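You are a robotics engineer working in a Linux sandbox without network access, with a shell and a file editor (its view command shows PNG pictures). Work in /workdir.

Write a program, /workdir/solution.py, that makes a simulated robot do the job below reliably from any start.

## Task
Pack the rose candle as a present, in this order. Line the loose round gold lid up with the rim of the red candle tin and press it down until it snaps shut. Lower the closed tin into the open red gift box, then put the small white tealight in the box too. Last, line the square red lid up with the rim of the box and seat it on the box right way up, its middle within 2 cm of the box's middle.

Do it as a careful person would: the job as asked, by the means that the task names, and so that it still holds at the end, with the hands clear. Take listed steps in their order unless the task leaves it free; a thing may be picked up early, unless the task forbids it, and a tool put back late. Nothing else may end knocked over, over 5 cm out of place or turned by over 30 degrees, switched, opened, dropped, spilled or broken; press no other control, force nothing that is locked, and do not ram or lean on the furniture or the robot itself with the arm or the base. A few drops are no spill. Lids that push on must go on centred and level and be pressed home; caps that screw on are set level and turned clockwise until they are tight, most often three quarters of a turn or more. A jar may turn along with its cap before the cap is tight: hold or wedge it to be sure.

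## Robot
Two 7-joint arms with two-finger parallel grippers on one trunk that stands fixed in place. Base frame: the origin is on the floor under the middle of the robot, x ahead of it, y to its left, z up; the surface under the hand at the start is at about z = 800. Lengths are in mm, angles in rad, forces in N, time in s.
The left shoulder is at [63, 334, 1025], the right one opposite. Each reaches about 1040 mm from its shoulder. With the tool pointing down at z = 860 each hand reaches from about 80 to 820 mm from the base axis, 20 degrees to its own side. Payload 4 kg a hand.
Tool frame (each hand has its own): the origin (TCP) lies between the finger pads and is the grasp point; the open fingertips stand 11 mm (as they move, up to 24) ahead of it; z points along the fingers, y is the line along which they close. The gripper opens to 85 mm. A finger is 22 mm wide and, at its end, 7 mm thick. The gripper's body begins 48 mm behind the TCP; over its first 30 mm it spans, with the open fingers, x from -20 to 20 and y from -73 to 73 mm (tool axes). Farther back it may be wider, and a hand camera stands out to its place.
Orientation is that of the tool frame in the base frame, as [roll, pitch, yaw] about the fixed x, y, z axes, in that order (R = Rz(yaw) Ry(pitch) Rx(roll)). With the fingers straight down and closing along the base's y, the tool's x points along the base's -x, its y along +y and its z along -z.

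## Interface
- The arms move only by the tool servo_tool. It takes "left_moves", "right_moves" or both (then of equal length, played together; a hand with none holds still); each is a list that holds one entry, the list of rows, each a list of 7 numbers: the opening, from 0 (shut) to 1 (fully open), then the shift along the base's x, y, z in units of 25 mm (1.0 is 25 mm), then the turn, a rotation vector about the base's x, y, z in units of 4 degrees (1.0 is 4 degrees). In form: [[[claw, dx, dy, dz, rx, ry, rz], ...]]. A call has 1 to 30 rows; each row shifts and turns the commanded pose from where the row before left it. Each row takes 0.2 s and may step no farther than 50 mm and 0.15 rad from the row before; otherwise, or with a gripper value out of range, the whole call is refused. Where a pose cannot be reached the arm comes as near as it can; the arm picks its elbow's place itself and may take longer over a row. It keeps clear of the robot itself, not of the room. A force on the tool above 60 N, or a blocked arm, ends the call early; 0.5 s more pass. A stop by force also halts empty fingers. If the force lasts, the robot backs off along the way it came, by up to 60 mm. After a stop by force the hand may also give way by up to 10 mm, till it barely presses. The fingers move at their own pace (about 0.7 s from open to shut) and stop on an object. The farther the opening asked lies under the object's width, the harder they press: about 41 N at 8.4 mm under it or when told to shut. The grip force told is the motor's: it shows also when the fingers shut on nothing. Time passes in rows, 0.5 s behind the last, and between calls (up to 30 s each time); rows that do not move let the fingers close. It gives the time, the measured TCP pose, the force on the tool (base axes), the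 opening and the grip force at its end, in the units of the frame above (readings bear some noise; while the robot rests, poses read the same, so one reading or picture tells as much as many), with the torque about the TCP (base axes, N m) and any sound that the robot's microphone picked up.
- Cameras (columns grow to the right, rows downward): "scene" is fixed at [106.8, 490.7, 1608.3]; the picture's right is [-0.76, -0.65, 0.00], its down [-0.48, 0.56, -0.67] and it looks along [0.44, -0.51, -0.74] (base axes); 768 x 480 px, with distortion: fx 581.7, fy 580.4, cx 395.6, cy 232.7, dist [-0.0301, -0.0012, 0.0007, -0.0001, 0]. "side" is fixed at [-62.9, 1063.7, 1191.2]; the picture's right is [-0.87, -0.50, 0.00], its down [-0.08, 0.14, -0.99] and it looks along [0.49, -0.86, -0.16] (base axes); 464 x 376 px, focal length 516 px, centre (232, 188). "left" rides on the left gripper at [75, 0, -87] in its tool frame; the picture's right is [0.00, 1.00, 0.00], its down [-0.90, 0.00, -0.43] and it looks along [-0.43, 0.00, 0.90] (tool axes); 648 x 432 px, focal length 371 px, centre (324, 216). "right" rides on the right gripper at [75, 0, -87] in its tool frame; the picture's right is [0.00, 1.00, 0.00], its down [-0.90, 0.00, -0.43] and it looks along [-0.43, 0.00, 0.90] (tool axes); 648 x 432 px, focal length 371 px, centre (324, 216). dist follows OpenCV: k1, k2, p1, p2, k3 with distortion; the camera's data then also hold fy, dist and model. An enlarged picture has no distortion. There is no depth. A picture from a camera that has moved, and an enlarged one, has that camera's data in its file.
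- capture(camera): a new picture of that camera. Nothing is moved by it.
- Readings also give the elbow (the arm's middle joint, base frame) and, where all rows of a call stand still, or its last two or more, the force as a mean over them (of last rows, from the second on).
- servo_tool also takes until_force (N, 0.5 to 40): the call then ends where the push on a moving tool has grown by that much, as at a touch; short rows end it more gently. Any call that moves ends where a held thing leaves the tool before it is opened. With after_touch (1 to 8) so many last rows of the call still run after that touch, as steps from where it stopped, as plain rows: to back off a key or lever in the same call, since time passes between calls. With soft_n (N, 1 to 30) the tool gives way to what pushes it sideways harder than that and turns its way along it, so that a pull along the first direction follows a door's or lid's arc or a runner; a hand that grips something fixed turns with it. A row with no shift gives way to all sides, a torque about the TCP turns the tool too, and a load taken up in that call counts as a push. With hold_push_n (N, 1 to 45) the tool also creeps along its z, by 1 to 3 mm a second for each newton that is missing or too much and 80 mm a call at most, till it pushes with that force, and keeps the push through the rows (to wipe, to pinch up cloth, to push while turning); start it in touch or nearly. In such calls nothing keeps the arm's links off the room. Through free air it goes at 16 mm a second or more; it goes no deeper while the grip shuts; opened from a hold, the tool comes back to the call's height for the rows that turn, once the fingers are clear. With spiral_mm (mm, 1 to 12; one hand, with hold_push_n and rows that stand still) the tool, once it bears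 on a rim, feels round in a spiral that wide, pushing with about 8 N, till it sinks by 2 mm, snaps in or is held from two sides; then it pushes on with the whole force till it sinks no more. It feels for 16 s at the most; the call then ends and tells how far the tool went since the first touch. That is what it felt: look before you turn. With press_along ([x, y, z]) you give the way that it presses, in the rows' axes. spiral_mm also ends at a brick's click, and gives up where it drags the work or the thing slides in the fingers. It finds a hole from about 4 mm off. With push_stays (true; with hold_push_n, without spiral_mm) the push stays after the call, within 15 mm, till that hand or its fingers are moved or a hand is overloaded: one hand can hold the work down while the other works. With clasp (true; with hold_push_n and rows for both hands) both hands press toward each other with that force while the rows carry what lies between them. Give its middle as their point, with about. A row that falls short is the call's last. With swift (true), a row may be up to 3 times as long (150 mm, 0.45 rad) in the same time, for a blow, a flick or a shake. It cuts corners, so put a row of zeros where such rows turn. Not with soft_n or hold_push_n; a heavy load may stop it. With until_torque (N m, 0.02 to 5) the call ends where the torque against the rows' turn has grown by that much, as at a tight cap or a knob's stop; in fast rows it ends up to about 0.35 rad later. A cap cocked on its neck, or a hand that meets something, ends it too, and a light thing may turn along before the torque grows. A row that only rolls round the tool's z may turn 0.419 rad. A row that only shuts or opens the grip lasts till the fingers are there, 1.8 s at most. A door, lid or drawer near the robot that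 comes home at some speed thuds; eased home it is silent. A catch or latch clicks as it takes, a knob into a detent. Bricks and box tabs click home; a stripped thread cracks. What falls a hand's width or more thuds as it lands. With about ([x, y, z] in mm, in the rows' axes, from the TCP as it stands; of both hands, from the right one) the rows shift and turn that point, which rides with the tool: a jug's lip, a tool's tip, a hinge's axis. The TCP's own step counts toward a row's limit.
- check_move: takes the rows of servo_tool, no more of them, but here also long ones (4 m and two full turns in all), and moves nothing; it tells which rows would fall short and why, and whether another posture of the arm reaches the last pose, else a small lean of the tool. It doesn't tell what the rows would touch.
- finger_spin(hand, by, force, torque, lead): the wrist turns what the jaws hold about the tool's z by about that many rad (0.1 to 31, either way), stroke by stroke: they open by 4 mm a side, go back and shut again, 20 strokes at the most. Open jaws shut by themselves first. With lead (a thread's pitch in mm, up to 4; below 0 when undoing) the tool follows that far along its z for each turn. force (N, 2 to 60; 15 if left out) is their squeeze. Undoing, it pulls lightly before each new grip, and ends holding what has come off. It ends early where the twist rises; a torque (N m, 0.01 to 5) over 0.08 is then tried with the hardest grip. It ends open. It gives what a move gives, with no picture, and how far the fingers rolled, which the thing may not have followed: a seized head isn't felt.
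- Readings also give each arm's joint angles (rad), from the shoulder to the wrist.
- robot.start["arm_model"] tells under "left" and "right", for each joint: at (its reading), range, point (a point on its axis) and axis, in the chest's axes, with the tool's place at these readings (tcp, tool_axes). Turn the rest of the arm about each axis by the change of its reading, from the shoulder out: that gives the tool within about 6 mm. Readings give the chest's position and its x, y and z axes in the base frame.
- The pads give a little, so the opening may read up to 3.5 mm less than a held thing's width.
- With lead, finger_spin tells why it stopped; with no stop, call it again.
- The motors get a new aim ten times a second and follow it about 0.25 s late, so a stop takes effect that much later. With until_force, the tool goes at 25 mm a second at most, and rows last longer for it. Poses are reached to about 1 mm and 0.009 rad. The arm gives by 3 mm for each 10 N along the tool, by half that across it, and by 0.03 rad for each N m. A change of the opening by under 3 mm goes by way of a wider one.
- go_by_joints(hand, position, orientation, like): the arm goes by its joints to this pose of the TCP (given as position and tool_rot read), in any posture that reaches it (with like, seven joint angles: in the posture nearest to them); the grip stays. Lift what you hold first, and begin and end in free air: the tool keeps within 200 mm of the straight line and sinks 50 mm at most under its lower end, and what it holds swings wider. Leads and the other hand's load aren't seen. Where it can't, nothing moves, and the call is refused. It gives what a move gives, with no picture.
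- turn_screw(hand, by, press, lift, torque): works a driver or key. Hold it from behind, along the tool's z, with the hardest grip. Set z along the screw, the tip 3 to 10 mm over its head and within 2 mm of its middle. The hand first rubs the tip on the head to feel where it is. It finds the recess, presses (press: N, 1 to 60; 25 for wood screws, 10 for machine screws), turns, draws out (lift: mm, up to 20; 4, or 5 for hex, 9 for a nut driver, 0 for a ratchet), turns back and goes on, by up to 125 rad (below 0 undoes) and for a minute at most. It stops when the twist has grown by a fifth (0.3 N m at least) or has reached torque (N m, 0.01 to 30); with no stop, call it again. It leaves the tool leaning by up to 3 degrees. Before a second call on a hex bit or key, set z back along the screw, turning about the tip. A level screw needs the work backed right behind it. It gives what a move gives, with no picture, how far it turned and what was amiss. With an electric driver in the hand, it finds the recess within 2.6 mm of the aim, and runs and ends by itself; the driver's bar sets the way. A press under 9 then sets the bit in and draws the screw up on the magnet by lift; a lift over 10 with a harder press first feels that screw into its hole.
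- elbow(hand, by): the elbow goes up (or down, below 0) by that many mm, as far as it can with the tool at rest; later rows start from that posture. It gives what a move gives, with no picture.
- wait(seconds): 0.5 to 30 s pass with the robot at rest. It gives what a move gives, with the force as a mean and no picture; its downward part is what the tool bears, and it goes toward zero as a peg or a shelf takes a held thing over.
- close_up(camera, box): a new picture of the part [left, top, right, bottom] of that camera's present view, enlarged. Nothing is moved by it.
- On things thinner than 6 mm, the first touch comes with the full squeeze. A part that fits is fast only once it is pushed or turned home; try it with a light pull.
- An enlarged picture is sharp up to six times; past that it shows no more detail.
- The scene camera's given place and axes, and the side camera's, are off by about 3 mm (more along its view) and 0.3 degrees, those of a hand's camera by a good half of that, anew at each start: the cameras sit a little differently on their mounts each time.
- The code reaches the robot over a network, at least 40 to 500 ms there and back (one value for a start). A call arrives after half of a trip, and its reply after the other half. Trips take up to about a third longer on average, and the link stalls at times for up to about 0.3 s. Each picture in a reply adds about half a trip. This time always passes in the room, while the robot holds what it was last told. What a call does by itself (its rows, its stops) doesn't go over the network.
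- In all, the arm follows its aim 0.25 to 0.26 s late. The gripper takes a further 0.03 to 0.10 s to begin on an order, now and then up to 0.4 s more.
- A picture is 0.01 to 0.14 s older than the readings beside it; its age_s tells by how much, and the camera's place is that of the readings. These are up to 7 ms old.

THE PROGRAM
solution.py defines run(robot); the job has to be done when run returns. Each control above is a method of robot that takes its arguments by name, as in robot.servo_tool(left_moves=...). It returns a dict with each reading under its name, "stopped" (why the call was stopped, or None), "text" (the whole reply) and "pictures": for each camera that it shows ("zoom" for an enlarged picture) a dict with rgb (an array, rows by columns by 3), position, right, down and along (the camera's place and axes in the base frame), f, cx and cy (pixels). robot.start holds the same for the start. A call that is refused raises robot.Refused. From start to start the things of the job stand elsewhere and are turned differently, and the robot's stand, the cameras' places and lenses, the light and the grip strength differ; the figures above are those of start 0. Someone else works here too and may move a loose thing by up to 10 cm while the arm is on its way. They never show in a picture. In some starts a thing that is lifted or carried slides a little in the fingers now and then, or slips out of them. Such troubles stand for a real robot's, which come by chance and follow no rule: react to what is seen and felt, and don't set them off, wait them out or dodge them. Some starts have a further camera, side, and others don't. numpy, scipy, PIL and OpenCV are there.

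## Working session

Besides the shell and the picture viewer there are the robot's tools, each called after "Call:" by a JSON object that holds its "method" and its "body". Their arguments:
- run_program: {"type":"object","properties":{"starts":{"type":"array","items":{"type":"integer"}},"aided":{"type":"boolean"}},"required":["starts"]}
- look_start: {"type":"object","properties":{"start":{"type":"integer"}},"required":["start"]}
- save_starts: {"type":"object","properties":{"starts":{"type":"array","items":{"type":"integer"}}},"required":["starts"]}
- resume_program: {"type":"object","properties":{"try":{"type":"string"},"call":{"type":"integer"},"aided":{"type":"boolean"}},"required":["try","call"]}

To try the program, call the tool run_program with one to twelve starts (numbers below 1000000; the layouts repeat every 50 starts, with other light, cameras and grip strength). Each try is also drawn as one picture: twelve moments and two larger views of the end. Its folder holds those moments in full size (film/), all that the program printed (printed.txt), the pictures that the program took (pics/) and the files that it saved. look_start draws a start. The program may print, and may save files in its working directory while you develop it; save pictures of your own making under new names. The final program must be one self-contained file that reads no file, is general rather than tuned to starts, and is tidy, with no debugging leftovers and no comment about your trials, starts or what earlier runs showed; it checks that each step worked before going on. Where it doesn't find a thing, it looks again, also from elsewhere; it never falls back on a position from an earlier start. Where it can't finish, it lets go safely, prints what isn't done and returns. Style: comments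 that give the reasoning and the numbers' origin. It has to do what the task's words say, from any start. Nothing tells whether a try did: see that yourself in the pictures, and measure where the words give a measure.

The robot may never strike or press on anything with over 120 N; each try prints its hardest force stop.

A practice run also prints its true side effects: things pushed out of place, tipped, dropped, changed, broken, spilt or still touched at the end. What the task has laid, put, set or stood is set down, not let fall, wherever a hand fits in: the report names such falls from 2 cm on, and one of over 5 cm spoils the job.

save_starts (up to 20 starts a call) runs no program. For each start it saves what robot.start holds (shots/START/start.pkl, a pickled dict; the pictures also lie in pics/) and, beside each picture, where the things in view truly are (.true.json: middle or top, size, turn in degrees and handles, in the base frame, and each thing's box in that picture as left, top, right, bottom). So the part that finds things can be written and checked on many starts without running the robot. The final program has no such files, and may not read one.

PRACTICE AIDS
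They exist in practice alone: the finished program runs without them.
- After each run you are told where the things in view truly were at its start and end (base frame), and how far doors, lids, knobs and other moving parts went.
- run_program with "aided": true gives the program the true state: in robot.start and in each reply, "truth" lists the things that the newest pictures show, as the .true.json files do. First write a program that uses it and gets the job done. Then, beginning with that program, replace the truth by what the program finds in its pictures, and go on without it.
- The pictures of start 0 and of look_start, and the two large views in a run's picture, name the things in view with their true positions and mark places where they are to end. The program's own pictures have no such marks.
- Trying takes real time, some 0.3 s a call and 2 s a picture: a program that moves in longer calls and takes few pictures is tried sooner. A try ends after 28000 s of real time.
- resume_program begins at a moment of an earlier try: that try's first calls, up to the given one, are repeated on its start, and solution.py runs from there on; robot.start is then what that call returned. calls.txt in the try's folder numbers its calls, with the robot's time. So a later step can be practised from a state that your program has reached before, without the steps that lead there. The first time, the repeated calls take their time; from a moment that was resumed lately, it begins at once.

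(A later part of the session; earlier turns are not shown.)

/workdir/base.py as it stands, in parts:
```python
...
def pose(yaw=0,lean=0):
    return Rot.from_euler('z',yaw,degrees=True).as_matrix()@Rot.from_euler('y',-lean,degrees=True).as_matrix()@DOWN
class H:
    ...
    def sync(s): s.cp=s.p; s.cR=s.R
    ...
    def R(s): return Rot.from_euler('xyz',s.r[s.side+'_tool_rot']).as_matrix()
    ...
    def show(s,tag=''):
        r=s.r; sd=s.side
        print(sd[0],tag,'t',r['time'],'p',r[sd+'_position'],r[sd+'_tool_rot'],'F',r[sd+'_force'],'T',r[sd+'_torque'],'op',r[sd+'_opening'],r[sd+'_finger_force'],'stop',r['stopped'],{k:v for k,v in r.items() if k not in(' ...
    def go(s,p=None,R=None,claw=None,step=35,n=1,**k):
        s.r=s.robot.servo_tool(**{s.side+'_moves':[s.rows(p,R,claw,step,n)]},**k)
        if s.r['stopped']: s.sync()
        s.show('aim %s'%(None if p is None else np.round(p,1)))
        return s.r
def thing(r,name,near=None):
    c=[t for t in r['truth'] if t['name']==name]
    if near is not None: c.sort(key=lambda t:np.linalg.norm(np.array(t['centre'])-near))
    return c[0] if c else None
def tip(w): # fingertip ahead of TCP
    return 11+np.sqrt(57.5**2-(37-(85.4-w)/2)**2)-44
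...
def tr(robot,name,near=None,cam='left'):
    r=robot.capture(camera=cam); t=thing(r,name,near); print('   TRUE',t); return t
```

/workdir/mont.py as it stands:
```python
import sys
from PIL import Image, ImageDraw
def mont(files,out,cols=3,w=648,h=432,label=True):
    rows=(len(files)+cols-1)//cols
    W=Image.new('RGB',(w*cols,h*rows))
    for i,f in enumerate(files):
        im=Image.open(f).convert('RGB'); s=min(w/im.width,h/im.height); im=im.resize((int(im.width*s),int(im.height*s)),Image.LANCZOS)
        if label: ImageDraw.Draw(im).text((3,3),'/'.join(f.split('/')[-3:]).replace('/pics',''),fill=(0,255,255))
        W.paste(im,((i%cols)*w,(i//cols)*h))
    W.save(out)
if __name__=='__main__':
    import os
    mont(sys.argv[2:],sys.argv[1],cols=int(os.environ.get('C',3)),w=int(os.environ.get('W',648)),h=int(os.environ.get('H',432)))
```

```bash
cd /workdir; D=$(ls -d runs/* | tail -1); sed -e "s/'size[^]]*\],//" $D/printed.txt
```

```text
   TRUE {'name': 'rose tin candle', 'centre': [622.0, 230.0, 823.0],  'yaw': 35.0, 'tilt': 0, 'foot_top_z': [800.0, 846.0]}
   TRUE {'name': 'tin lid', 'centre': [623.0, 231.0, 862.0],  'yaw': -90.0, 'tilt': 0, 'foot_top_z': [857.0, 868.0]}
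OFFSET (2, 0)
l aim [619.8 228.6 872. ] t 16.2 p [619.9, 228.7, 872.2] [-3.14, 0.204, -2.934] F [-0.3, 0.2, 0.2] T [0.0, -0.04, -0.01] op 69.5 40.8 stop None {}
l aim [619.7 228.5 871.8] t 17.1 p [620.1, 228.8, 872.6] [-3.14, 0.206, -2.934] F [-0.4, -0.4, 0.4] T [0.0, 0.03, -0.04] op 69.5 39.6 stop None {}
l aim [619.7 228.5 859.8] t 18.6 p [620.1, 229.3, 867.3] [-3.14, 0.206, -2.934] F [-0.5, 1.4, 0.7] T [0.03, 0.01, 0.02] op 69.5 40.3 stop stopped in row 5 (left hand): the force on the tool changed by as much as was asked; the commanded pose now lies on the row's line, as far along as the tool got {'stopped in row 5 (left hand)': "the force on the tool changed by as much as was asked; the commanded pose now lies on the row's line, as far along as the tool got"}
l aim None t 29.0 p [614.9, 229.8, 860.4] [-3.138, 0.229, -2.916] F [0.0, -0.4, 2.6] T [0.03, 0.01, 0.0] op 69.5 40.9 stop stopped in row 3 (left hand): it sank and bears again, or is held from two sides; the commanded pose is now the measured one {'the left tool went since the first touch': [-5.2, 0.7, -6.4], 'stopped in row 3 (left hand)': 'it sank and bears again, or is held from two sides; the commanded pose is now the measured one'}
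   TRUE {'name': 'rose tin candle', 'centre': [619.0, 231.0, 823.0],  'yaw': 39.0, 'tilt': 0, 'foot_top_z': [800.0, 846.0]}
   TRUE {'name': 'tin lid', 'centre': [619.0, 231.0, 845.0],  'yaw': -89.0, 'tilt': 0, 'foot_top_z': [839.0, 851.0]}
l aim [614.9 229.8 880.4] t 30.7 p [615.4, 229.7, 880.0] [-3.136, 0.229, -2.916] F [0.6, 0.4, -0.4] T [0.04, -0.02, -0.01] op 69.5 40.1 stop None {}
   TRUE {'name': 'rose tin candle', 'centre': [619.0, 231.0, 823.0],  'yaw': 39.0, 'tilt': 0, 'foot_top_z': [800.0, 846.0]}
   TRUE {'name': 'tin lid', 'centre': [619.0, 231.0, 864.0],  'yaw': -89.0, 'tilt': 0, 'foot_top_z': [858.0, 870.0]}
OFFSET (0, -2.5)
l aim [615.4 227.2 872. ] t 32.0 p [615.3, 227.1, 871.6] [3.14, 0.208, -2.932] F [0.1, 0.0, 0.8] T [0.0, 0.0, 0.05] op 69.5 40.4 stop None {}
l aim [615.5 227.3 872.4] t 32.8 p [616.1, 228.0, 871.9] [3.14, 0.208, -2.932] F [-0.7, -0.1, 0.4] T [0.01, 0.01, 0.02] op 69.5 40.5 stop None {}
l aim [615.5 227.3 860.4] t 34.3 p [616.3, 227.7, 867.6] [3.14, 0.208, -2.932] F [-0.7, -0.1, 0.6] T [0.02, 0.04, -0.01] op 69.5 41.0 stop stopped in row 4 (left hand): the force on the tool changed by as much as was asked; the commanded pose now lies on the row's line, as far along as the tool got {'stopped in row 4 (left hand)': "the force on the tool changed by as much as was asked; the commanded pose now lies on the row's line, as far along as the tool got"}
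l aim None t 51.6 p [622.3, 225.6, 866.6] [3.134, 0.22, -2.932] F [1.4, 2.8, 6.9] T [0.28, -0.1, -0.03] op 69.5 40.7 stop None {'the left tool went since the first touch': [5.7, -2.1, -0.2]}
   TRUE {'name': 'rose tin candle', 'centre': [618.0, 235.0, 823.0],  'yaw': 39.0, 'tilt': 0, 'foot_top_z': [800.0, 846.0]}
   TRUE {'name': 'tin lid', 'centre': [626.0, 226.0, 851.0],  'yaw': -90.0, 'tilt': 1, 'foot_top_z': [845.0, 857.0]}
l aim [622.3 225.6 886.6] t 53.3 p [619.1, 223.4, 881.0] [3.14, 0.209, -2.931] F [-1.0, -0.3, -0.3] T [-0.03, -0.02, -0.01] op 69.5 40.6 stop None {}
   TRUE {'name': 'rose tin candle', 'centre': [618.0, 234.0, 823.0],  'yaw': 39.0, 'tilt': 0, 'foot_top_z': [800.0, 846.0]}
   TRUE {'name': 'tin lid', 'centre': [623.0, 224.0, 865.0],  'yaw': -90.0, 'tilt': 1, 'foot_top_z': [859.0, 872.0]}
OFFSET (-2.5, 2.5)
l aim [611.6 235.9 872. ] t 54.6 p [608.2, 232.8, 867.4] [-3.131, 0.202, -2.929] F [0.3, -0.6, 2.3] T [0.03, -0.02, 0.0] op 69.5 40.8 stop None {}
l aim [615.  239.  876.6] t 55.4 p [610.8, 236.1, 871.4] [-3.131, 0.201, -2.929] F [-0.4, -1.5, 0.2] T [-0.02, 0.02, 0.0] op 69.5 40.2 stop None {}
l aim [615.  239.  864.6] t 56.9 p [611.9, 236.8, 867.3] [-3.131, 0.201, -2.929] F [0.8, -0.3, 0.6] T [0.04, -0.05, 0.01] op 69.5 40.6 stop stopped in row 4 (left hand): the force on the tool changed by as much as was asked; the commanded pose now lies on the row's line, as far along as the tool got {'stopped in row 4 (left hand)': "the force on the tool changed by as much as was asked; the commanded pose now lies on the row's line, as far along as the tool got"}
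l aim None t 74.2 p [617.4, 234.0, 866.5] [-3.13, 0.205, -2.925] F [1.8, 2.4, 7.6] T [-0.02, -0.07, 0.01] op 69.5 40.9 stop None {'the left tool went since the first touch': [5.2, -2.9, -0.1]}
   TRUE {'name': 'rose tin candle', 'centre': [623.0, 223.0, 823.0],  'yaw': 40.0, 'tilt': 0, 'foot_top_z': [800.0, 846.0]}
   TRUE {'name': 'tin lid', 'centre': [621.0, 235.0, 851.0],  'yaw': -90.0, 'tilt': 1, 'foot_top_z': [845.0, 857.0]}
l aim [617.4 234.  886.5] t 76.0 p [615.0, 230.7, 882.8] [-3.136, 0.199, -2.936] F [-0.4, 0.0, -0.2] T [-0.01, 0.03, -0.05] op 69.5 40.5 stop None {}
   TRUE {'name': 'rose tin candle', 'centre': [623.0, 223.0, 823.0],  'yaw': 40.0, 'tilt': 0, 'foot_top_z': [800.0, 846.0]}
   TRUE {'name': 'tin lid', 'centre': [619.0, 231.0, 867.0],  'yaw': -91.0, 'tilt': 0, 'foot_top_z': [861.0, 873.0]}
OFFSET (0, 0)
l aim [619.  222.7 872. ] t 77.3 p [616.4, 220.0, 867.1] [3.135, 0.204, -2.937] F [0.0, 0.5, 0.7] T [0.02, -0.02, -0.02] op 69.5 41.1 stop None {}
l aim [621.6 225.4 876.9] t 78.1 p [619.3, 221.9, 871.7] [3.136, 0.204, -2.937] F [0.1, 0.5, -0.2] T [0.03, 0.0, -0.04] op 69.5 40.6 stop None {}
l aim [621.6 225.4 864.9] t 79.7 p [619.6, 223.5, 867.2] [3.136, 0.204, -2.937] F [-0.5, -0.3, -0.4] T [-0.04, -0.01, 0.01] op 69.5 40.4 stop stopped in row 5 (left hand): the force on the tool changed by as much as was asked; the commanded pose now lies on the row's line, as far along as the tool got {'stopped in row 5 (left hand)': "the force on the tool changed by as much as was asked; the commanded pose now lies on the row's line, as far along as the tool got"}
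l aim None t 88.5 p [617.4, 217.7, 860.4] [-3.138, 0.204, -2.935] F [-0.7, -0.1, 0.3] T [0.04, 0.07, 0.03] op 69.5 40.8 stop stopped in row 3 (left hand): it sank and bears again, or is held from two sides; the commanded pose is now the measured one {'the left tool went since the first touch': [-2.4, -5.4, -6.4], 'stopped in row 3 (left hand)': 'it sank and bears again, or is held from two sides; the commanded pose is now the measured one'}
   TRUE {'name': 'rose tin candle', 'centre': [621.0, 218.0, 823.0],  'yaw': 41.0, 'tilt': 0, 'foot_top_z': [800.0, 846.0]}
   TRUE {'name': 'tin lid', 'centre': [621.0, 218.0, 845.0],  'yaw': -91.0, 'tilt': 0, 'foot_top_z': [839.0, 851.0]}
l aim [617.4 217.7 860.4] t 90.4 p [617.8, 217.5, 859.4] [-3.138, 0.206, -2.936] F [-0.9, 0.5, -0.7] T [-0.01, -0.01, -0.04] op 82.8 0.1 stop None {}
   TRUE {'name': 'tin lid', 'centre': [621.0, 218.0, 845.0],  'yaw': -91.0, 'tilt': 0, 'foot_top_z': [839.0, 850.0]}
l aim [617.4 217.7 890.4] t 91.5 p [617.6, 217.1, 890.0] [-3.138, 0.204, -2.935] F [-0.8, 0.9, -0.6] T [-0.05, 0.0, 0.0] op 82.8 0.0 stop None {}
l aim None t 92.9 p [617.8, 217.0, 890.3] [-3.138, 0.206, -2.936] F [-1.2, 0.2, -0.3] T [0.0, -0.02, 0.01] op 0.0 32.6 stop None {}
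l aim [616.1 217.  885.7] t 93.8 p [616.1, 216.7, 885.5] [-3.138, 0.206, -2.936] F [0.2, 0.1, 0.4] T [0.01, 0.0, -0.04] op 0.0 32.6 stop None {}
l aim [616.1 217.  865.7] t 95.3 p [617.0, 216.8, 875.7] [-3.138, 0.206, -2.936] F [1.2, 0.5, 1.3] T [0.0, 0.0, 0.04] op 0.0 30.4 stop stopped in row 5 (left hand): the force on the tool changed by as much as was asked; the commanded pose now lies on the row's line, as far along as the tool got {'stopped in row 5 (left hand)': "the force on the tool changed by as much as was asked; the commanded pose now lies on the row's line, as far along as the tool got"}
l aim None t 96.7 p [618.2, 216.4, 874.0] [-3.136, 0.213, -2.936] F [-6.1, 2.6, 24.1] T [-0.01, 0.27, 0.01] op 0.0 31.3 stop None {'heard': 'snap'}
l aim None t 97.9 p [618.3, 216.4, 874.4] [-3.136, 0.211, -2.936] F [0.0, 0.4, 5.9] T [-0.04, 0.03, 0.0] op 0.0 31.3 stop None {}
l aim [618.3 216.4 904.4] t 98.8 p [616.6, 216.5, 900.7] [-3.136, 0.206, -2.936] F [-0.5, 0.7, -0.7] T [0.02, 0.02, -0.03] op 0.0 32.6 stop None {}
   TRUE {'name': 'rose tin candle', 'centre': [622.0, 218.0, 823.0],  'yaw': 41.0, 'tilt': 0, 'foot_top_z': [800.0, 846.0]}
   TRUE {'name': 'tin lid', 'centre': [622.0, 218.0, 844.0],  'yaw': -91.0, 'tilt': 0, 'foot_top_z': [838.0, 849.0]}
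```

```bash
cd /workdir; cat >> base.py <<'E'
def path(h,poses,**k):
    rows=[]; p,R=h.p,h.R
    for q,S in poses:
        rows.append([h.claw,*((q-p)/25).tolist(),*(Rot.from_matrix(S@R.T).as_rotvec(degrees=True)/4).tolist()]); p,R=q,S
    h.r=h.robot.servo_tool(**{h.side+'_moves':[rows]},**k); h.sync(); h.show('path to %s'%np.round(p,1))
def mv(h,p,R=None,**k):
    h.sync(); h.go(p,R,**k); h.sync()
E
sed -i "s/'stop',r\['stopped'\],/'stop',(r['stopped'] or '')[:60],/; s/'left joints','right joints'/'left joints','right joints','stopped'/" base.py
cat base.py > solution.py; cat >> solution.py <<'E'
def run(robot):
    L=H(robot,'left'); L.claw=0
    yaw=12; R=pose(yaw,12); fw=np.array([np.cos(np.radians(yaw)),np.sin(np.radians(yaw)),0])
    g=R.T@(np.array([0,0,-4.9])+R[:,2]*tip(70))   # lid's bottom centre in the tool frame
    up=np.array([0,0,1.])
    for off in [(0,0),(2.5,0),(-2.5,0),(0,2.5),(0,-2.5),(-3,3),(3,-3),(0,4.5)]:
        t=tr(robot,'rose tin candle')
        rim=np.array(t['centre'],float)+[*off,23]
        print('OFFSET',off)
        A=8
        def at(s,h,a):
            S=pose(yaw,12+a); return rim+fw*s+up*h-S@g,S
        mv(L,*at(-5,9,A)); mv(L,*at(-5,9,A))
        path(L,[at(-5,h,A) for h in (6,3,1.5,0,-1.5,-3)],until_force=1.5)
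        h0=(L.p+L.R@g-rim)[2]; print('h0',h0)
        h0+=0.7
        P=[at(s,h0,A) for s in (-4,-2,0,2,4)]
        for a in np.linspace(A,0,6)[1:]:
            P.append(at(4+3*(A-a)/A,h0-33*np.sin(np.radians(A-a)),a))
        path(L,P,until_force=6)
        path(L,[at(7.5,h,0) for h in (-5,-6.5,-8,-9.5)],until_force=4)
        print('depth',(L.p+L.R@g-rim).round(1))
        tr(robot,'rose tin candle'); l=tr(robot,'tin lid',L.p)
        mv(L,L.p+[0,0,20],n=3)
        g0=L.R.T@(np.array(tr(robot,'tin lid',L.p)['centre'])-[0,0,5.5]-L.p); print('g',g.round(1),g0.round(1))
E
```

```text
(no output)
```

Call:
{"method": "resume_program", "body": {"try": "004_start0", "call": 11, "aided": true}}

```text
start 0: the program ran to its end; ended at 94 s after 80 calls; force stops 0; side effects: tin candle/cap is still touched; picture: runs/006_start0/film.png
truly, at the start (base frame, mm): rose tin candle middle [622.0, 230.0, 823.0], turned 35.0 degrees; gift box middle [649.0, 79.0, 848.0], turned -79.0 degrees; tealight middle [417.0, 158.0, 808.0], turned -175.0 degrees; box lid middle [502.0, -234.0, 826.0], turned -173.0 degrees; glass storage jar middle [678.0, 130.0, 1442.0], turned -90.0 degrees; jar candle middle [678.0, 310.0, 1405.0], turned -90.0 degrees; vanilla tin candle middle [510.0, 230.0, 823.0], turned -90.0 degrees; tin lid middle [440.0, 330.0, 805.0], turned -90.0 degrees
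truly, at the end (base frame, mm): rose tin candle middle [681.0, 247.0, 823.0], turned 43.0 degrees; gift box middle [649.0, 79.0, 848.0], turned -79.0 degrees; tealight middle [417.0, 158.0, 808.0], turned -175.0 degrees; box lid middle [502.0, -234.0, 826.0], turned -173.0 degrees; tin lid middle [681.0, 248.0, 870.0], turned -90.0 degrees; vanilla tin candle middle [510.0, 230.0, 823.0], turned -90.0 degrees; tin lid middle [550.0, 430.0, 844.0], turned -90.0 degrees; sage tin candle middle [550.0, 430.0, 823.0], turned -90.0 degrees; top sideboard drawer middle [522.0, 400.0, 630.0], slid to 0.0 (shut 0.0, open 308.0); taper candle middle [529.0, 590.0, 809.0], turned 5.0 degrees; taper candle middle [469.0, 590.0, 809.0], turned 5.0 degrees; glass storage jar middle [678.0, 130.0, 1442.0], turned -90.0 degrees
truly, parts that move: top sideboard drawer slides from 0 (shut) to 308 (open) mm: 0 at the start, 0 to 0 on the way, 0 at the end
57.5] t 83.1 p [671.0, 239.5, 867.3] [-3.141, 0.208, -2.929] F [0.5, -0.5, 0.7] T [-0.02, -0.02, -0.05] op 69.8 40.7 stop stopped in row 2 (left hand): the force on the tool changed  {}
depth [7.3 1.2 0.3]
   TRUE {'name': 'rose tin candle', 'centre': [673.0, 242.0, 823.0], 'size': [66.0, 66.0, 46.0], 'yaw': 37.0, 'tilt': 0, 'foot_top_z': [800.0, 846.0]}
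   TRUE {'name': 'tin lid', 'centre': [675.0, 240.0, 852.0], 'size': [72.0, 70.0, 11.0], 'yaw': -90.0, 'tilt': 0, 'foot_top_z': [846.0, 857.0]}
l aim [671.  239.5 887.3] t 84.7 p [671.1, 240.6, 887.5] [-3.14, 0.208, -2.929] F [0.1, 0.5, -0.1] T [0.01, 0.02, 0.02] op 69.8 40.6 stop  {}
   TRUE {'name': 'tin lid', 'centre': [675.0, 242.0, 872.0], 'size': [72.0, 70.0, 11.0], 'yaw': -90.0, 'tilt': 0, 'foot_top_z': [866.0, 878.0]}
g [ 1.  -0.  21.3] [ 0.3  0.6 21.4]
   TRUE {'name': 'rose tin candle', 'centre': [673.0, 242.0, 823.0], 'size': [66.0, 66.0, 46.0], 'yaw': 37.0, 'tilt': 0, 'foot_top_z': [800.0, 846.0]}
OFFSET (0, 4.5)
l aim [661.9 244.1 875.3] t 86.2 p [662.4, 244.0, 874.5] [-3.14, 0.352, -2.932] F [0.1, -0.3, 0.5] T [0.01, 0.01, 0.03] op 69.8 40.8 stop  {}
l aim [661.9 244.1 875.3] t 87.1 p [661.5, 244.9, 875.7] [3.142, 0.349, -2.932] F [-0.1, 0.2, 0.4] T [0.01, 0.0, -0.04] op 69.8 40.3 stop  {}
l path to [661.9 244.1 863.3] t 88.7 p [661.9, 243.3, 868.2] [3.142, 0.349, -2.934] F [0.6, 0.2, 0.3] T [-0.02, 0.06, -0.02] op 69.8 40.6 stop stopped in row 5 (left hand): the force on the tool changed  {}
h0 1.8659846675386689
l path to [676.5 247.2 865. ] t 91.4 p [677.0, 247.5, 867.1] [3.141, 0.212, -2.936] F [-0.1, -0.3, 2.5] T [-0.07, -0.04, -0.05] op 69.8 40.6 stop  {}
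l path to [677.  247.3 857.5] t 92.5 p [677.0, 247.7, 867.2] [3.14, 0.211, -2.93] F [-0.2, -0.6, 0.6] T [0.01, -0.02, -0.02] op 69.8 40.4 stop stopped in row 2 (left hand): the force on the tool changed  {}
depth [7.4 2.  0.2]
   TRUE {'name': 'rose tin candle', 'centre': [681.0, 247.0, 823.0], 'size': [66.0, 66.0, 46.0], 'yaw': 43.0, 'tilt': 0, 'foot_top_z': [800.0, 846.0]}
   TRUE {'name': 'tin lid', 'centre': [681.0, 248.0, 851.0], 'size': [72.0, 70.0, 11.0], 'yaw': -90.0, 'tilt': 0, 'foot_top_z': [846.0, 857.0]}
l aim [677.  247.7 887.2] t 94.2 p [677.0, 246.8, 885.3] [3.137, 0.199, -2.93] F [-0.5, -0.9, -0.3] T [0.01, -0.01, -0.02] op 69.8 39.9 stop  {}
   TRUE {'name': 'tin lid', 'centre': [681.0, 248.0, 870.0], 'size': [72.0, 70.0, 11.0], 'yaw': -90.0, 'tilt': 1, 'foot_top_z': [864.0, 876.0]}
g [ 1.  -0.  21.3] [ 0.   0.2 21.2]
```

```bash
cd /workdir; D=$(ls -d runs/* | tail -1); sed -e "s/'size[^]]*\],//" $D/printed.txt | grep -v "^l aim"
```

```text
   TRUE {'name': 'rose tin candle', 'centre': [622.0, 230.0, 823.0],  'yaw': 35.0, 'tilt': 0, 'foot_top_z': [800.0, 846.0]}
OFFSET (0, 0)
l path to [610.9 227.6 863.3] t 19.1 p [612.0, 227.6, 864.9] [3.138, 0.35, -2.927] F [0.3, 0.2, 1.1] T [0.02, 0.0, 0.0] op 69.8 40.4 stop stopped in row 6 (left hand): the force on the tool changed  {}
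h0 -1.4275625557734202
l path to [625.5 230.7 861.7] t 21.8 p [625.6, 230.6, 861.0] [3.141, 0.21, -2.933] F [-0.4, -0.5, -0.6] T [0.0, 0.01, -0.01] op 69.8 40.9 stop  {}
l path to [626.  230.8 857.5] t 23.5 p [625.7, 230.2, 860.6] [3.141, 0.21, -2.933] F [0.3, -1.9, 1.6] T [0.02, 0.0, 0.0] op 69.8 40.7 stop stopped in row 4 (left hand): the force on the tool changed  {}
depth [ 7.1  0.9 -6.4]
   TRUE {'name': 'rose tin candle', 'centre': [629.0, 231.0, 823.0],  'yaw': 35.0, 'tilt': 0, 'foot_top_z': [800.0, 846.0]}
   TRUE {'name': 'tin lid', 'centre': [630.0, 231.0, 845.0],  'yaw': -91.0, 'tilt': 0, 'foot_top_z': [839.0, 851.0]}
   TRUE {'name': 'tin lid', 'centre': [630.0, 232.0, 865.0],  'yaw': -90.0, 'tilt': 0, 'foot_top_z': [859.0, 871.0]}
g [ 1.  -0.  21.3] [-0.   0.2 21.5]
   TRUE {'name': 'rose tin candle', 'centre': [629.0, 231.0, 823.0],  'yaw': 35.0, 'tilt': 0, 'foot_top_z': [800.0, 846.0]}
OFFSET (2.5, 0)
l path to [620.4 228.6 863.3] t 29.5 p [620.6, 228.6, 866.2] [-3.138, 0.348, -2.932] F [0.1, -0.5, -0.1] T [0.01, 0.05, -0.02] op 69.8 40.7 stop stopped in row 6 (left hand): the force on the tool changed  {}
h0 -0.14019313391611377
l path to [635.  231.7 863. ] t 32.1 p [634.8, 231.2, 863.5] [3.138, 0.21, -2.932] F [-0.1, 0.0, 0.2] T [0.0, 0.04, 0.01] op 69.8 40.3 stop  {}
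l path to [635.5 231.8 857.5] t 33.8 p [635.4, 232.1, 860.6] [3.138, 0.21, -2.932] F [-0.6, -1.1, 0.3] T [-0.01, -0.04, -0.02] op 69.8 40.3 stop stopped in row 4 (left hand): the force on the tool changed  {}
depth [ 7.2  1.9 -6.4]
   TRUE {'name': 'rose tin candle', 'centre': [639.0, 233.0, 823.0],  'yaw': 35.0, 'tilt': 0, 'foot_top_z': [800.0, 846.0]}
   TRUE {'name': 'tin lid', 'centre': [639.0, 233.0, 845.0],  'yaw': -90.0, 'tilt': 0, 'foot_top_z': [839.0, 850.0]}
   TRUE {'name': 'tin lid', 'centre': [639.0, 233.0, 866.0],  'yaw': -90.0, 'tilt': 0, 'foot_top_z': [860.0, 871.0]}
g [ 1.  -0.  21.3] [ 0.6  0.3 21.2]
   TRUE {'name': 'rose tin candle', 'centre': [639.0, 233.0, 823.0],  'yaw': 35.0, 'tilt': 0, 'foot_top_z': [800.0, 846.0]}
OFFSET (-2.5, 0)
l path to [625.4 230.6 863.3] t 39.8 p [625.2, 231.6, 866.2] [-3.136, 0.345, -2.93] F [-0.6, 0.3, 0.7] T [-0.01, -0.02, -0.02] op 69.8 40.7 stop stopped in row 6 (left hand): the force on the tool changed  {}
h0 -0.15880259471930458
l path to [640.  233.7 863. ] t 42.4 p [640.3, 232.4, 863.0] [-3.142, 0.211, -2.932] F [-0.1, -0.6, -0.3] T [0.0, -0.01, 0.0] op 69.8 40.4 stop  {}
l path to [640.5 233.8 857.5] t 43.9 p [640.4, 234.1, 860.4] [-3.142, 0.213, -2.932] F [-0.1, -1.1, 0.6] T [0.02, 0.0, 0.0] op 69.8 41.1 stop stopped in row 4 (left hand): the force on the tool changed  {}
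depth [ 7.3  1.8 -6.6]
   TRUE {'name': 'rose tin candle', 'centre': [644.0, 235.0, 823.0],  'yaw': 36.0, 'tilt': 0, 'foot_top_z': [800.0, 846.0]}
   TRUE {'name': 'tin lid', 'centre': [644.0, 235.0, 845.0],  'yaw': -90.0, 'tilt': 0, 'foot_top_z': [839.0, 851.0]}
   TRUE {'name': 'tin lid', 'centre': [644.0, 235.0, 866.0],  'yaw': -90.0, 'tilt': 0, 'foot_top_z': [860.0, 871.0]}
g [ 1.  -0.  21.3] [ 0.9  0.2 21.4]
   TRUE {'name': 'rose tin candle', 'centre': [644.0, 235.0, 823.0],  'yaw': 36.0, 'tilt': 0, 'foot_top_z': [800.0, 846.0]}
OFFSET (0, 2.5)
l path to [632.9 235.1 863.3] t 49.8 p [632.2, 234.7, 866.5] [-3.137, 0.342, -2.93] F [-0.2, -0.6, 0.9] T [-0.03, -0.01, -0.01] op 69.8 41.0 stop stopped in row 6 (left hand): the force on the tool changed  {}
h0 0.12248549700984768
l path to [647.5 238.2 863.2] t 52.5 p [649.1, 238.6, 862.9] [-3.14, 0.212, -2.93] F [-0.9, -0.2, 0.0] T [-0.01, 0.04, -0.02] op 69.8 40.5 stop  {}
l path to [648.  238.3 857.5] t 54.0 p [647.6, 238.5, 860.4] [3.14, 0.212, -2.932] F [-1.2, 0.8, 0.3] T [-0.03, 0.0, 0.0] op 69.8 40.4 stop stopped in row 4 (left hand): the force on the tool changed  {}
depth [ 7.   1.8 -6.6]
   TRUE {'name': 'rose tin candle', 'centre': [652.0, 239.0, 823.0],  'yaw': 37.0, 'tilt': 0, 'foot_top_z': [800.0, 846.0]}
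   TRUE {'name': 'tin lid', 'centre': [651.0, 240.0, 845.0],  'yaw': -90.0, 'tilt': 0, 'foot_top_z': [839.0, 851.0]}
   TRUE {'name': 'tin lid', 'centre': [651.0, 239.0, 864.0],  'yaw': -90.0, 'tilt': 0, 'foot_top_z': [859.0, 870.0]}
g [ 1.  -0.  21.3] [ 0.8 -0.2 21.5]
   TRUE {'name': 'rose tin candle', 'centre': [651.0, 239.0, 823.0],  'yaw': 37.0, 'tilt': 0, 'foot_top_z': [800.0, 846.0]}
OFFSET (0, -2.5)
l path to [639.9 234.1 863.3] t 60.0 p [640.1, 234.2, 867.0] [3.138, 0.349, -2.932] F [0.3, 0.4, 1.1] T [0.01, -0.01, 0.0] op 69.8 40.4 stop stopped in row 6 (left hand): the force on the tool changed  {}
h0 0.6661119882121511
l path to [654.5 237.2 863.8] t 62.6 p [655.2, 235.8, 863.5] [-3.138, 0.206, -2.937] F [0.1, 0.7, -0.3] T [0.04, -0.02, -0.01] op 69.8 39.7 stop  {}
l path to [655.  237.3 857.5] t 64.3 p [654.5, 238.0, 860.5] [3.14, 0.213, -2.93] F [-0.7, 0.5, 1.1] T [-0.02, 0.03, -0.03] op 69.8 40.8 stop stopped in row 4 (left hand): the force on the tool changed  {}
depth [ 6.9  2.3 -6.5]
   TRUE {'name': 'rose tin candle', 'centre': [658.0, 239.0, 823.0],  'yaw': 33.0, 'tilt': 0, 'foot_top_z': [800.0, 846.0]}
   TRUE {'name': 'tin lid', 'centre': [659.0, 239.0, 845.0],  'yaw': -90.0, 'tilt': 0, 'foot_top_z': [839.0, 850.0]}
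   TRUE {'name': 'tin lid', 'centre': [659.0, 239.0, 865.0],  'yaw': -90.0, 'tilt': 0, 'foot_top_z': [859.0, 871.0]}
g [ 1.  -0.  21.3] [ 0.7 -0.1 21.5]
   TRUE {'name': 'rose tin candle', 'centre': [658.0, 239.0, 823.0],  'yaw': 33.0, 'tilt': 0, 'foot_top_z': [800.0, 846.0]}
OFFSET (-3, 3)
l path to [643.9 239.6 863.3] t 70.1 p [644.2, 239.5, 866.9] [3.14, 0.352, -2.93] F [-0.7, 0.3, 1.1] T [-0.06, 0.0, 0.0] op 69.8 40.2 stop stopped in row 5 (left hand): the force on the tool changed  {}
h0 0.5850458146369419
l path to [658.5 242.7 863.7] t 72.8 p [658.5, 242.2, 867.1] [-3.135, 0.209, -2.932] F [-0.5, 0.5, 4.5] T [0.0, -0.1, 0.04] op 69.8 40.8 stop  {}
l path to [659.  242.8 857.5] t 73.8 p [658.4, 243.1, 867.3] [3.141, 0.211, -2.934] F [-0.5, 0.4, 1.7] T [-0.02, -0.03, -0.01] op 69.8 40.7 stop stopped in row 2 (left hand): the force on the tool changed  {}
depth [6.8 1.8 0.3]
   TRUE {'name': 'rose tin candle', 'centre': [664.0, 242.0, 823.0],  'yaw': 37.0, 'tilt': 0, 'foot_top_z': [800.0, 846.0]}
   TRUE {'name': 'tin lid', 'centre': [662.0, 244.0, 851.0],  'yaw': -90.0, 'tilt': 0, 'foot_top_z': [846.0, 857.0]}
   TRUE {'name': 'tin lid', 'centre': [663.0, 244.0, 871.0],  'yaw': -91.0, 'tilt': 0, 'foot_top_z': [865.0, 877.0]}
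g [ 1.  -0.  21.3] [ 0.1 -0.  21.3]
   TRUE {'name': 'rose tin candle', 'centre': [664.0, 242.0, 823.0],  'yaw': 37.0, 'tilt': 0, 'foot_top_z': [800.0, 846.0]}
OFFSET (3, -3)
l path to [655.9 236.6 863.3] t 79.3 p [656.2, 237.7, 869.0] [-3.14, 0.346, -2.934] F [-0.7, -0.3, 0.2] T [0.01, 0.01, -0.01] op 69.8 41.1 stop stopped in row 4 (left hand): the force on the tool changed  {}
h0 2.6471539044649717
l path to [670.5 239.7 865.8] t 82.0 p [670.0, 238.4, 867.1] [-3.141, 0.209, -2.929] F [0.3, 1.2, 1.2] T [0.06, -0.05, -0.01] op 69.8 40.3 stop  {}
l path to [671.  239.8 857.5] t 83.1 p [671.0, 239.5, 867.3] [-3.141, 0.208, -2.929] F [0.5, -0.5, 0.7] T [-0.02, -0.02, -0.05] op 69.8 40.7 stop stopped in row 2 (left hand): the force on the tool changed  {}
depth [7.3 1.2 0.3]
   TRUE {'name': 'rose tin candle', 'centre': [673.0, 242.0, 823.0],  'yaw': 37.0, 'tilt': 0, 'foot_top_z': [800.0, 846.0]}
   TRUE {'name': 'tin lid', 'centre': [675.0, 240.0, 852.0],  'yaw': -90.0, 'tilt': 0, 'foot_top_z': [846.0, 857.0]}
   TRUE {'name': 'tin lid', 'centre': [675.0, 242.0, 872.0],  'yaw': -90.0, 'tilt': 0, 'foot_top_z': [866.0, 878.0]}
g [ 1.  -0.  21.3] [ 0.3  0.6 21.4]
   TRUE {'name': 'rose tin candle', 'centre': [673.0, 242.0, 823.0],  'yaw': 37.0, 'tilt': 0, 'foot_top_z': [800.0, 846.0]}
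OFFSET (0, 4.5)
l path to [661.9 244.1 863.3] t 88.7 p [661.9, 243.3, 868.2] [3.142, 0.349, -2.934] F [0.6, 0.2, 0.3] T [-0.02, 0.06, -0.02] op 69.8 40.6 stop stopped in row 5 (left hand): the force on the tool changed  {}
h0 1.8659846675386689
l path to [676.5 247.2 865. ] t 91.4 p [677.0, 247.5, 867.1] [3.141, 0.212, -2.936] F [-0.1, -0.3, 2.5] T [-0.07, -0.04, -0.05] op 69.8 40.6 stop  {}
l path to [677.  247.3 857.5] t 92.5 p [677.0, 247.7, 867.2] [3.14, 0.211, -2.93] F [-0.2, -0.6, 0.6] T [0.01, -0.02, -0.02] op 69.8 40.4 stop stopped in row 2 (left hand): the force on the tool changed  {}
depth [7.4 2.  0.2]
   TRUE {'name': 'rose tin candle', 'centre': [681.0, 247.0, 823.0],  'yaw': 43.0, 'tilt': 0, 'foot_top_z': [800.0, 846.0]}
   TRUE {'name': 'tin lid', 'centre': [681.0, 248.0, 851.0],  'yaw': -90.0, 'tilt': 0, 'foot_top_z': [846.0, 857.0]}
   TRUE {'name': 'tin lid', 'centre': [681.0, 248.0, 870.0],  'yaw': -90.0, 'tilt': 1, 'foot_top_z': [864.0, 876.0]}
g [ 1.  -0.  21.3] [ 0.   0.2 21.2]
```

```bash
cd /workdir; cat base.py > solution.py; cat >> solution.py <<'E'
def run(robot):
    h=H(robot,'right'); up=np.array([0,0,1.])
    lid=thing(robot.start,'box lid'); box=thing(robot.start,'gift box'); print(lid,box)
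    R=pose(lid['yaw']-180*0,12); R=pose(-1-0,12)
    c=np.array(lid['centre'],float); c[2]=834.5
    p=c-R[:,2]*tip(16)
    mv(h,p+up*90,R,claw=40/85); mv(h,p+up*40,R); robot.capture(camera='right')
    mv(h,p+up*30,R); mv(h,p,R,n=5,until_force=4); mv(h,p,R)
    h.go(claw=0); robot.capture(camera='right')
    g=h.R.T@(np.array([c[0],c[1],800])-h.p); print('g',g)
    mv(h,h.p+up*115); tr(robot,'box lid',cam='right')
    for off in [(0,0,0),(1.5,0,0),(0,-2.5,0),(0,0,2),(3,3,0),(0,0,0)]:
        box=tr(robot,'gift box',cam='right'); print('OFFSET',off)
        S=pose(box['yaw']+90+off[2],12)
        rim=np.array([box['centre'][0]+off[0],box['centre'][1]+off[1],897.])
        mv(h,rim+up*12-S@g,S); mv(h,rim+up*8-S@g,S); tr(robot,'box lid',cam='right')
        path(h,[(rim+up*z-S@g,S) for z in np.arange(4,-34,-4)],until_force=3)
        print('depth',(h.p+h.R@g-rim).round(1)); tr(robot,'box lid',cam='right')
        mv(h,rim+up*12-S@g,S,n=4)
E
```

```text
(no output)
```

Call:
{"method": "run_program", "body": {"starts": [4], "aided": true}}

```text
start 4: the program ran to its end; ended at 47 s after 52 calls; force stops 0; side effects: gift box lid is still touched; picture: runs/007_start4/film.png
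truly, at the start (base frame, mm): rose tin candle middle [661.0, 105.0, 823.0], turned -144.0 degrees; gift box middle [468.0, -43.0, 848.0], turned -137.0 degrees; tealight middle [608.0, 202.0, 808.0], turned 12.0 degrees; box lid middle [540.0, -233.0, 826.0], turned -1.0 degrees; jar candle middle [678.0, 260.0, 1405.0], turned -90.0 degrees; glass storage jar middle [678.0, 80.0, 1442.0], turned -90.0 degrees; vanilla tin candle middle [510.0, 180.0, 823.0], turned -90.0 degrees; tin lid middle [440.0, 280.0, 805.0], turned -90.0 degrees
truly, at the end (base frame, mm): rose tin candle middle [661.0, 105.0, 823.0], turned -144.0 degrees; gift box middle [468.0, -43.0, 848.0], turned -137.0 degrees; tealight middle [608.0, 202.0, 808.0], turned 12.0 degrees; box lid middle [467.0, -43.0, 934.0], turned -55.0 degrees; vanilla tin candle middle [510.0, 180.0, 823.0], turned -90.0 degrees; tin lid middle [440.0, 280.0, 805.0], turned -90.0 degrees; jar candle middle [678.0, 260.0, 1405.0], turned -90.0 degrees; glass storage jar middle [678.0, 80.0, 1442.0], turned -90.0 degrees; tin lid middle [550.0, 380.0, 844.0], turned -90.0 degrees
 lid', 'centre': [468.0, -42.0, 923.0], 'size': [139.0, 139.0, 52.0], 'yaw': -53.0, 'tilt': 0, 'foot_top_z': [897.0, 949.0]}
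r aim [464.9 -38.9 967.7] t 34.5 p [464.1, -37.8, 968.6] [-3.138, 0.206, 2.363] F [-0.4, -0.9, -0.2] T [-0.01, -0.02, -0.01] op 17.8 33.8 stop  {}
   TRUE {'name': 'gift box', 'centre': [468.0, -43.0, 848.0], 'size': [131.0, 131.0, 97.0], 'yaw': -137.0, 'tilt': 0, 'foot_top_z': [800.0, 897.0]}
OFFSET (3, 3, 0)
r aim [468.1 -35.8 967.7] t 35.7 p [468.3, -35.7, 966.4] [-3.141, 0.209, 2.325] F [0.3, 0.3, -0.3] T [-0.01, 0.0, 0.02] op 17.8 34.5 stop  {}
r aim [468.1 -35.8 963.7] t 36.6 p [468.3, -35.6, 964.4] [3.141, 0.208, 2.316] F [-0.5, 0.1, -0.4] T [0.0, 0.0, -0.02] op 17.8 33.8 stop  {}
   TRUE {'name': 'box lid', 'centre': [471.0, -39.0, 932.0], 'size': [139.0, 139.0, 52.0], 'yaw': -55.0, 'tilt': 0, 'foot_top_z': [905.0, 958.0]}
r path to [468.1 -35.8 923.7] t 38.6 p [468.5, -35.7, 955.6] [3.136, 0.211, 2.325] F [-0.7, -0.3, 0.9] T [0.0, 0.0, 0.0] op 17.8 33.8 stop stopped in row 4 (right hand): the force on the tool changed {}
depth [ 0.7  0.3 -0.1]
   TRUE {'name': 'box lid', 'centre': [472.0, -39.0, 923.0], 'size': [139.0, 139.0, 52.0], 'yaw': -55.0, 'tilt': 0, 'foot_top_z': [897.0, 949.0]}
r aim [468.1 -35.8 967.7] t 40.3 p [468.3, -36.0, 968.0] [-3.138, 0.206, 2.318] F [-1.0, -0.1, -1.3] T [-0.02, -0.02, 0.01] op 17.8 33.5 stop  {}
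   TRUE {'name': 'gift box', 'centre': [468.0, -43.0, 848.0], 'size': [131.0, 131.0, 97.0], 'yaw': -137.0, 'tilt': 0, 'foot_top_z': [800.0, 897.0]}
OFFSET (0, 0, 0)
r aim [465.1 -38.8 967.7] t 41.5 p [464.9, -39.6, 968.7] [-3.141, 0.215, 2.323] F [-0.1, 0.6, 0.6] T [0.03, -0.03, -0.01] op 17.8 33.5 stop  {}
r aim [465.1 -38.8 963.7] t 42.5 p [465.0, -38.1, 962.2] [3.141, 0.204, 2.321] F [-0.4, 0.4, -0.1] T [0.02, 0.0, 0.06] op 17.8 33.8 stop  {}
   TRUE {'name': 'box lid', 'centre': [468.0, -41.0, 930.0], 'size': [139.0, 139.0, 52.0], 'yaw': -55.0, 'tilt': 0, 'foot_top_z': [903.0, 956.0]}
r path to [465.1 -38.8 923.7] t 44.5 p [464.9, -39.1, 955.6] [-3.141, 0.211, 2.321] F [0.8, 0.3, 0.2] T [0.13, -0.03, -0.01] op 17.8 34.0 stop stopped in row 4 (right hand): the force on the tool changed {}
depth [-0.2 -0.4 -0.1]
   TRUE {'name': 'box lid', 'centre': [468.0, -43.0, 923.0], 'size': [139.0, 139.0, 52.0], 'yaw': -55.0, 'tilt': 0, 'foot_top_z': [897.0, 950.0]}
r aim [465.1 -38.8 967.7] t 46.4 p [464.5, -39.5, 966.6] [-3.138, 0.213, 2.321] F [-0.2, 0.3, 0.1] T [-0.03, 0.01, -0.01] op 17.8 33.1 stop  {}
```

```bash
cd /workdir; D=$(ls -d runs/* | tail -1); sed -e "s/'size[^]]*\],//" $D/printed.txt | cut -c1-170; python3 mont.py pics/a.png $(ls $D/pics/*.png | grep -v /000_ | head -6)
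```

```text
{'name': 'box lid', 'centre': [540.0, -233.0, 826.0],  'yaw': -1.0, 'tilt': 0, 'foot_top_z': [800.0, 852.0]} {'name': 'gift box', 'centre': [468.0, -43.0, 848.0], 'size':
r aim [ 534.9 -232.9  948.4] t 2.1 p [535.4, -232.3, 948.5] [3.141, 0.208, 3.123] F [0.5, 0.5, 0.0] T [0.04, -0.01, -0.01] op 39.9 0.0 stop  {}
r aim [ 534.9 -232.9  898.4] t 3.1 p [535.3, -234.5, 897.0] [-3.14, 0.208, 3.123] F [-0.1, 0.3, 0.1] T [-0.03, 0.03, -0.03] op 39.9 0.1 stop  {}
r aim [ 534.9 -232.9  888.4] t 4.5 p [534.4, -232.2, 887.8] [3.14, 0.211, 3.123] F [-0.6, -0.1, 0.8] T [-0.02, -0.07, 0.02] op 39.9 0.0 stop  {}
r aim [ 534.9 -232.9  858.4] t 6.3 p [535.0, -233.0, 860.4] [3.138, 0.213, 3.123] F [-0.4, -0.3, 0.3] T [0.02, 0.01, 0.02] op 39.9 0.1 stop  {}
r aim [ 534.9 -232.9  858.4] t 7.2 p [535.0, -232.0, 858.6] [3.141, 0.206, 3.122] F [-0.4, -0.2, -0.1] T [-0.01, 0.02, -0.02] op 39.9 0.1 stop  {}
r aim None t 8.5 p [535.0, -231.8, 858.7] [-3.135, 0.209, 3.124] F [-0.7, -0.2, 0.7] T [0.1, -0.02, 0.02] op 17.8 33.5 stop  {}
g [ 7.26809135 -0.72639965 58.47031034]
r aim [ 535.  -231.8  973.7] t 10.3 p [533.6, -232.1, 974.8] [-3.133, 0.207, 3.124] F [0.3, -0.7, 0.5] T [0.01, 0.02, 0.01] op 17.8 34.1 stop  {}
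   TRUE {'name': 'box lid', 'centre': [539.0, -232.0, 942.0],  'yaw': -9.0, 'tilt': 0, 'foot_top_z': [916.0, 969.0]}
   TRUE {'name': 'gift box', 'centre': [468.0, -43.0, 848.0],  'yaw': -137.0, 'tilt': 0, 'foot_top_z': [800.0, 897.0]}
OFFSET (0, 0, 0)
r aim [465.1 -38.8 967.7] t 13.1 p [467.3, -40.4, 966.1] [3.14, 0.209, 2.326] F [-0.8, -2.0, -0.3] T [0.01, 0.0, 0.01] op 17.8 34.3 stop  {}
r aim [465.1 -38.8 963.7] t 14.0 p [464.3, -38.0, 963.9] [3.138, 0.21, 2.319] F [-0.5, 0.1, -0.5] T [0.03, 0.02, -0.01] op 17.8 34.0 stop  {}
   TRUE {'name': 'box lid', 'centre': [468.0, -41.0, 932.0],  'yaw': -55.0, 'tilt': 0, 'foot_top_z': [905.0, 958.0]}
r path to [465.1 -38.8 923.7] t 15.8 p [464.9, -38.8, 955.8] [3.14, 0.21, 2.319] F [0.1, 1.0, 1.2] T [-0.03, 0.01, 0.01] op 17.8 34.1 stop stopped in row 4 (right hand): 
depth [-0.1  0.   0.1]
   TRUE {'name': 'box lid', 'centre': [468.0, -42.0, 923.0],  'yaw': -55.0, 'tilt': 0, 'foot_top_z': [897.0, 949.0]}
r aim [465.1 -38.8 967.7] t 17.6 p [464.5, -37.8, 968.1] [3.138, 0.21, 2.319] F [1.0, -0.1, 0.3] T [-0.03, -0.01, -0.01] op 17.8 33.8 stop  {}
   TRUE {'name': 'gift box', 'centre': [468.0, -43.0, 848.0],  'yaw': -137.0, 'tilt': 0, 'foot_top_z': [800.0, 897.0]}
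OFFSET (1.5, 0, 0)
r aim [466.6 -38.8 967.7] t 18.8 p [467.0, -39.1, 967.2] [-3.136, 0.206, 2.322] F [0.3, -0.1, -0.5] T [0.01, -0.05, 0.0] op 17.8 33.6 stop  {}
r aim [466.6 -38.8 963.7] t 19.7 p [467.0, -39.0, 964.0] [3.138, 0.209, 2.328] F [-0.3, -0.2, -0.3] T [0.0, 0.01, 0.01] op 17.8 33.8 stop  {}
   TRUE {'name': 'box lid', 'centre': [470.0, -42.0, 931.0],  'yaw': -54.0, 'tilt': 0, 'foot_top_z': [905.0, 958.0]}
r path to [466.6 -38.8 923.7] t 21.5 p [466.0, -38.3, 956.0] [3.141, 0.216, 2.321] F [0.5, -0.5, -0.3] T [0.05, 0.01, 0.0] op 17.8 34.1 stop stopped in row 4 (right hand)
depth [-0.3  0.3  0.3]
   TRUE {'name': 'box lid', 'centre': [469.0, -42.0, 923.0],  'yaw': -55.0, 'tilt': 0, 'foot_top_z': [897.0, 950.0]}
r aim [466.6 -38.8 967.7] t 23.2 p [466.1, -38.9, 967.9] [-3.136, 0.206, 2.321] F [0.2, 0.0, 0.6] T [-0.02, 0.02, 0.02] op 17.8 34.4 stop  {}
   TRUE {'name': 'gift box', 'centre': [468.0, -43.0, 848.0],  'yaw': -137.0, 'tilt': 0, 'foot_top_z': [800.0, 897.0]}
OFFSET (0, -2.5, 0)
r aim [465.1 -41.3 967.7] t 24.5 p [465.5, -41.7, 967.7] [3.138, 0.209, 2.32] F [-1.1, 0.5, -0.3] T [-0.01, 0.04, 0.0] op 17.8 33.8 stop  {}
r aim [465.1 -41.3 963.7] t 25.3 p [465.5, -40.4, 963.9] [3.14, 0.209, 2.32] F [0.0, 0.8, -0.5] T [-0.02, -0.05, 0.03] op 17.8 33.8 stop  {}
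   TRUE {'name': 'box lid', 'centre': [469.0, -44.0, 932.0],  'yaw': -55.0, 'tilt': 0, 'foot_top_z': [905.0, 958.0]}
r path to [465.1 -41.3 923.7] t 27.1 p [464.4, -40.6, 955.7] [3.138, 0.209, 2.32] F [-0.4, 0.1, 0.8] T [-0.03, -0.03, -0.01] op 17.8 34.3 stop stopped in row 4 (right han
depth [-0.6  0.9 -0. ]
   TRUE {'name': 'box lid', 'centre': [468.0, -44.0, 923.0],  'yaw': -55.0, 'tilt': 0, 'foot_top_z': [897.0, 949.0]}
r aim [465.1 -41.3 967.7] t 28.9 p [465.5, -43.2, 967.0] [-3.137, 0.206, 2.321] F [0.4, 0.5, 0.3] T [0.02, 0.0, -0.01] op 17.8 34.1 stop  {}
   TRUE {'name': 'gift box', 'centre': [468.0, -43.0, 848.0],  'yaw': -137.0, 'tilt': 0, 'foot_top_z': [800.0, 897.0]}
OFFSET (0, 0, 2)
r aim [464.9 -38.9 967.7] t 30.1 p [465.3, -39.8, 967.9] [-3.133, 0.215, 2.358] F [0.1, 0.1, -0.4] T [-0.02, 0.02, 0.0] op 17.8 34.4 stop  {}
r aim [464.9 -38.9 963.7] t 31.0 p [464.5, -38.6, 963.9] [3.138, 0.211, 2.354] F [0.7, 0.4, -1.4] T [-0.01, 0.0, -0.03] op 17.8 33.7 stop  {}
   TRUE {'name': 'box lid', 'centre': [468.0, -42.0, 931.0],  'yaw': -53.0, 'tilt': 0, 'foot_top_z': [905.0, 957.0]}
r path to [464.9 -38.9 923.7] t 32.8 p [464.9, -38.5, 955.5] [3.138, 0.21, 2.352] F [-0.2, 0.1, -0.7] T [-0.02, -0.01, 0.04] op 17.8 33.6 stop stopped in row 4 (right han
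depth [ 0.1  0.5 -0.2]
   TRUE {'name': 'box lid', 'centre': [468.0, -42.0, 923.0],  'yaw': -53.0, 'tilt': 0, 'foot_top_z': [897.0, 949.0]}
r aim [464.9 -38.9 967.7] t 34.5 p [464.1, -37.8, 968.6] [-3.138, 0.206, 2.363] F [-0.4, -0.9, -0.2] T [-0.01, -0.02, -0.01] op 17.8 33.8 stop  {}
   TRUE {'name': 'gift box', 'centre': [468.0, -43.0, 848.0],  'yaw': -137.0, 'tilt': 0, 'foot_top_z': [800.0, 897.0]}
OFFSET (3, 3, 0)
r aim [468.1 -35.8 967.7] t 35.7 p [468.3, -35.7, 966.4] [-3.141, 0.209, 2.325] F [0.3, 0.3, -0.3] T [-0.01, 0.0, 0.02] op 17.8 34.5 stop  {}
r aim [468.1 -35.8 963.7] t 36.6 p [468.3, -35.6, 964.4] [3.141, 0.208, 2.316] F [-0.5, 0.1, -0.4] T [0.0, 0.0, -0.02] op 17.8 33.8 stop  {}
   TRUE {'name': 'box lid', 'centre': [471.0, -39.0, 932.0],  'yaw': -55.0, 'tilt': 0, 'foot_top_z': [905.0, 958.0]}
r path to [468.1 -35.8 923.7] t 38.6 p [468.5, -35.7, 955.6] [3.136, 0.211, 2.325] F [-0.7, -0.3, 0.9] T [0.0, 0.0, 0.0] op 17.8 33.8 stop stopped in row 4 (right hand): 
depth [ 0.7  0.3 -0.1]
   TRUE {'name': 'box lid', 'centre': [472.0, -39.0, 923.0],  'yaw': -55.0, 'tilt': 0, 'foot_top_z': [897.0, 949.0]}
r aim [468.1 -35.8 967.7] t 40.3 p [468.3, -36.0, 968.0] [-3.138, 0.206, 2.318] F [-1.0, -0.1, -1.3] T [-0.02, -0.02, 0.01] op 17.8 33.5 stop  {}
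   TRUE {'name': 'gift box', 'centre': [468.0, -43.0, 848.0],  'yaw': -137.0, 'tilt': 0, 'foot_top_z': [800.0, 897.0]}
OFFSET (0, 0, 0)
r aim [465.1 -38.8 967.7] t 41.5 p [464.9, -39.6, 968.7] [-3.141, 0.215, 2.323] F [-0.1, 0.6, 0.6] T [0.03, -0.03, -0.01] op 17.8 33.5 stop  {}
r aim [465.1 -38.8 963.7] t 42.5 p [465.0, -38.1, 962.2] [3.141, 0.204, 2.321] F [-0.4, 0.4, -0.1] T [0.02, 0.0, 0.06] op 17.8 33.8 stop  {}
   TRUE {'name': 'box lid', 'centre': [468.0, -41.0, 930.0],  'yaw': -55.0, 'tilt': 0, 'foot_top_z': [903.0, 956.0]}
r path to [465.1 -38.8 923.7] t 44.5 p [464.9, -39.1, 955.6] [-3.141, 0.211, 2.321] F [0.8, 0.3, 0.2] T [0.13, -0.03, -0.01] op 17.8 34.0 stop stopped in row 4 (right han
depth [-0.2 -0.4 -0.1]
   TRUE {'name': 'box lid', 'centre': [468.0, -43.0, 923.0],  'yaw': -55.0, 'tilt': 0, 'foot_top_z': [897.0, 950.0]}
r aim [465.1 -38.8 967.7] t 46.4 p [464.5, -39.5, 966.6] [-3.138, 0.213, 2.321] F [-0.2, 0.3, 0.1] T [-0.03, 0.01, -0.01] op 17.8 33.1 stop  {}
```

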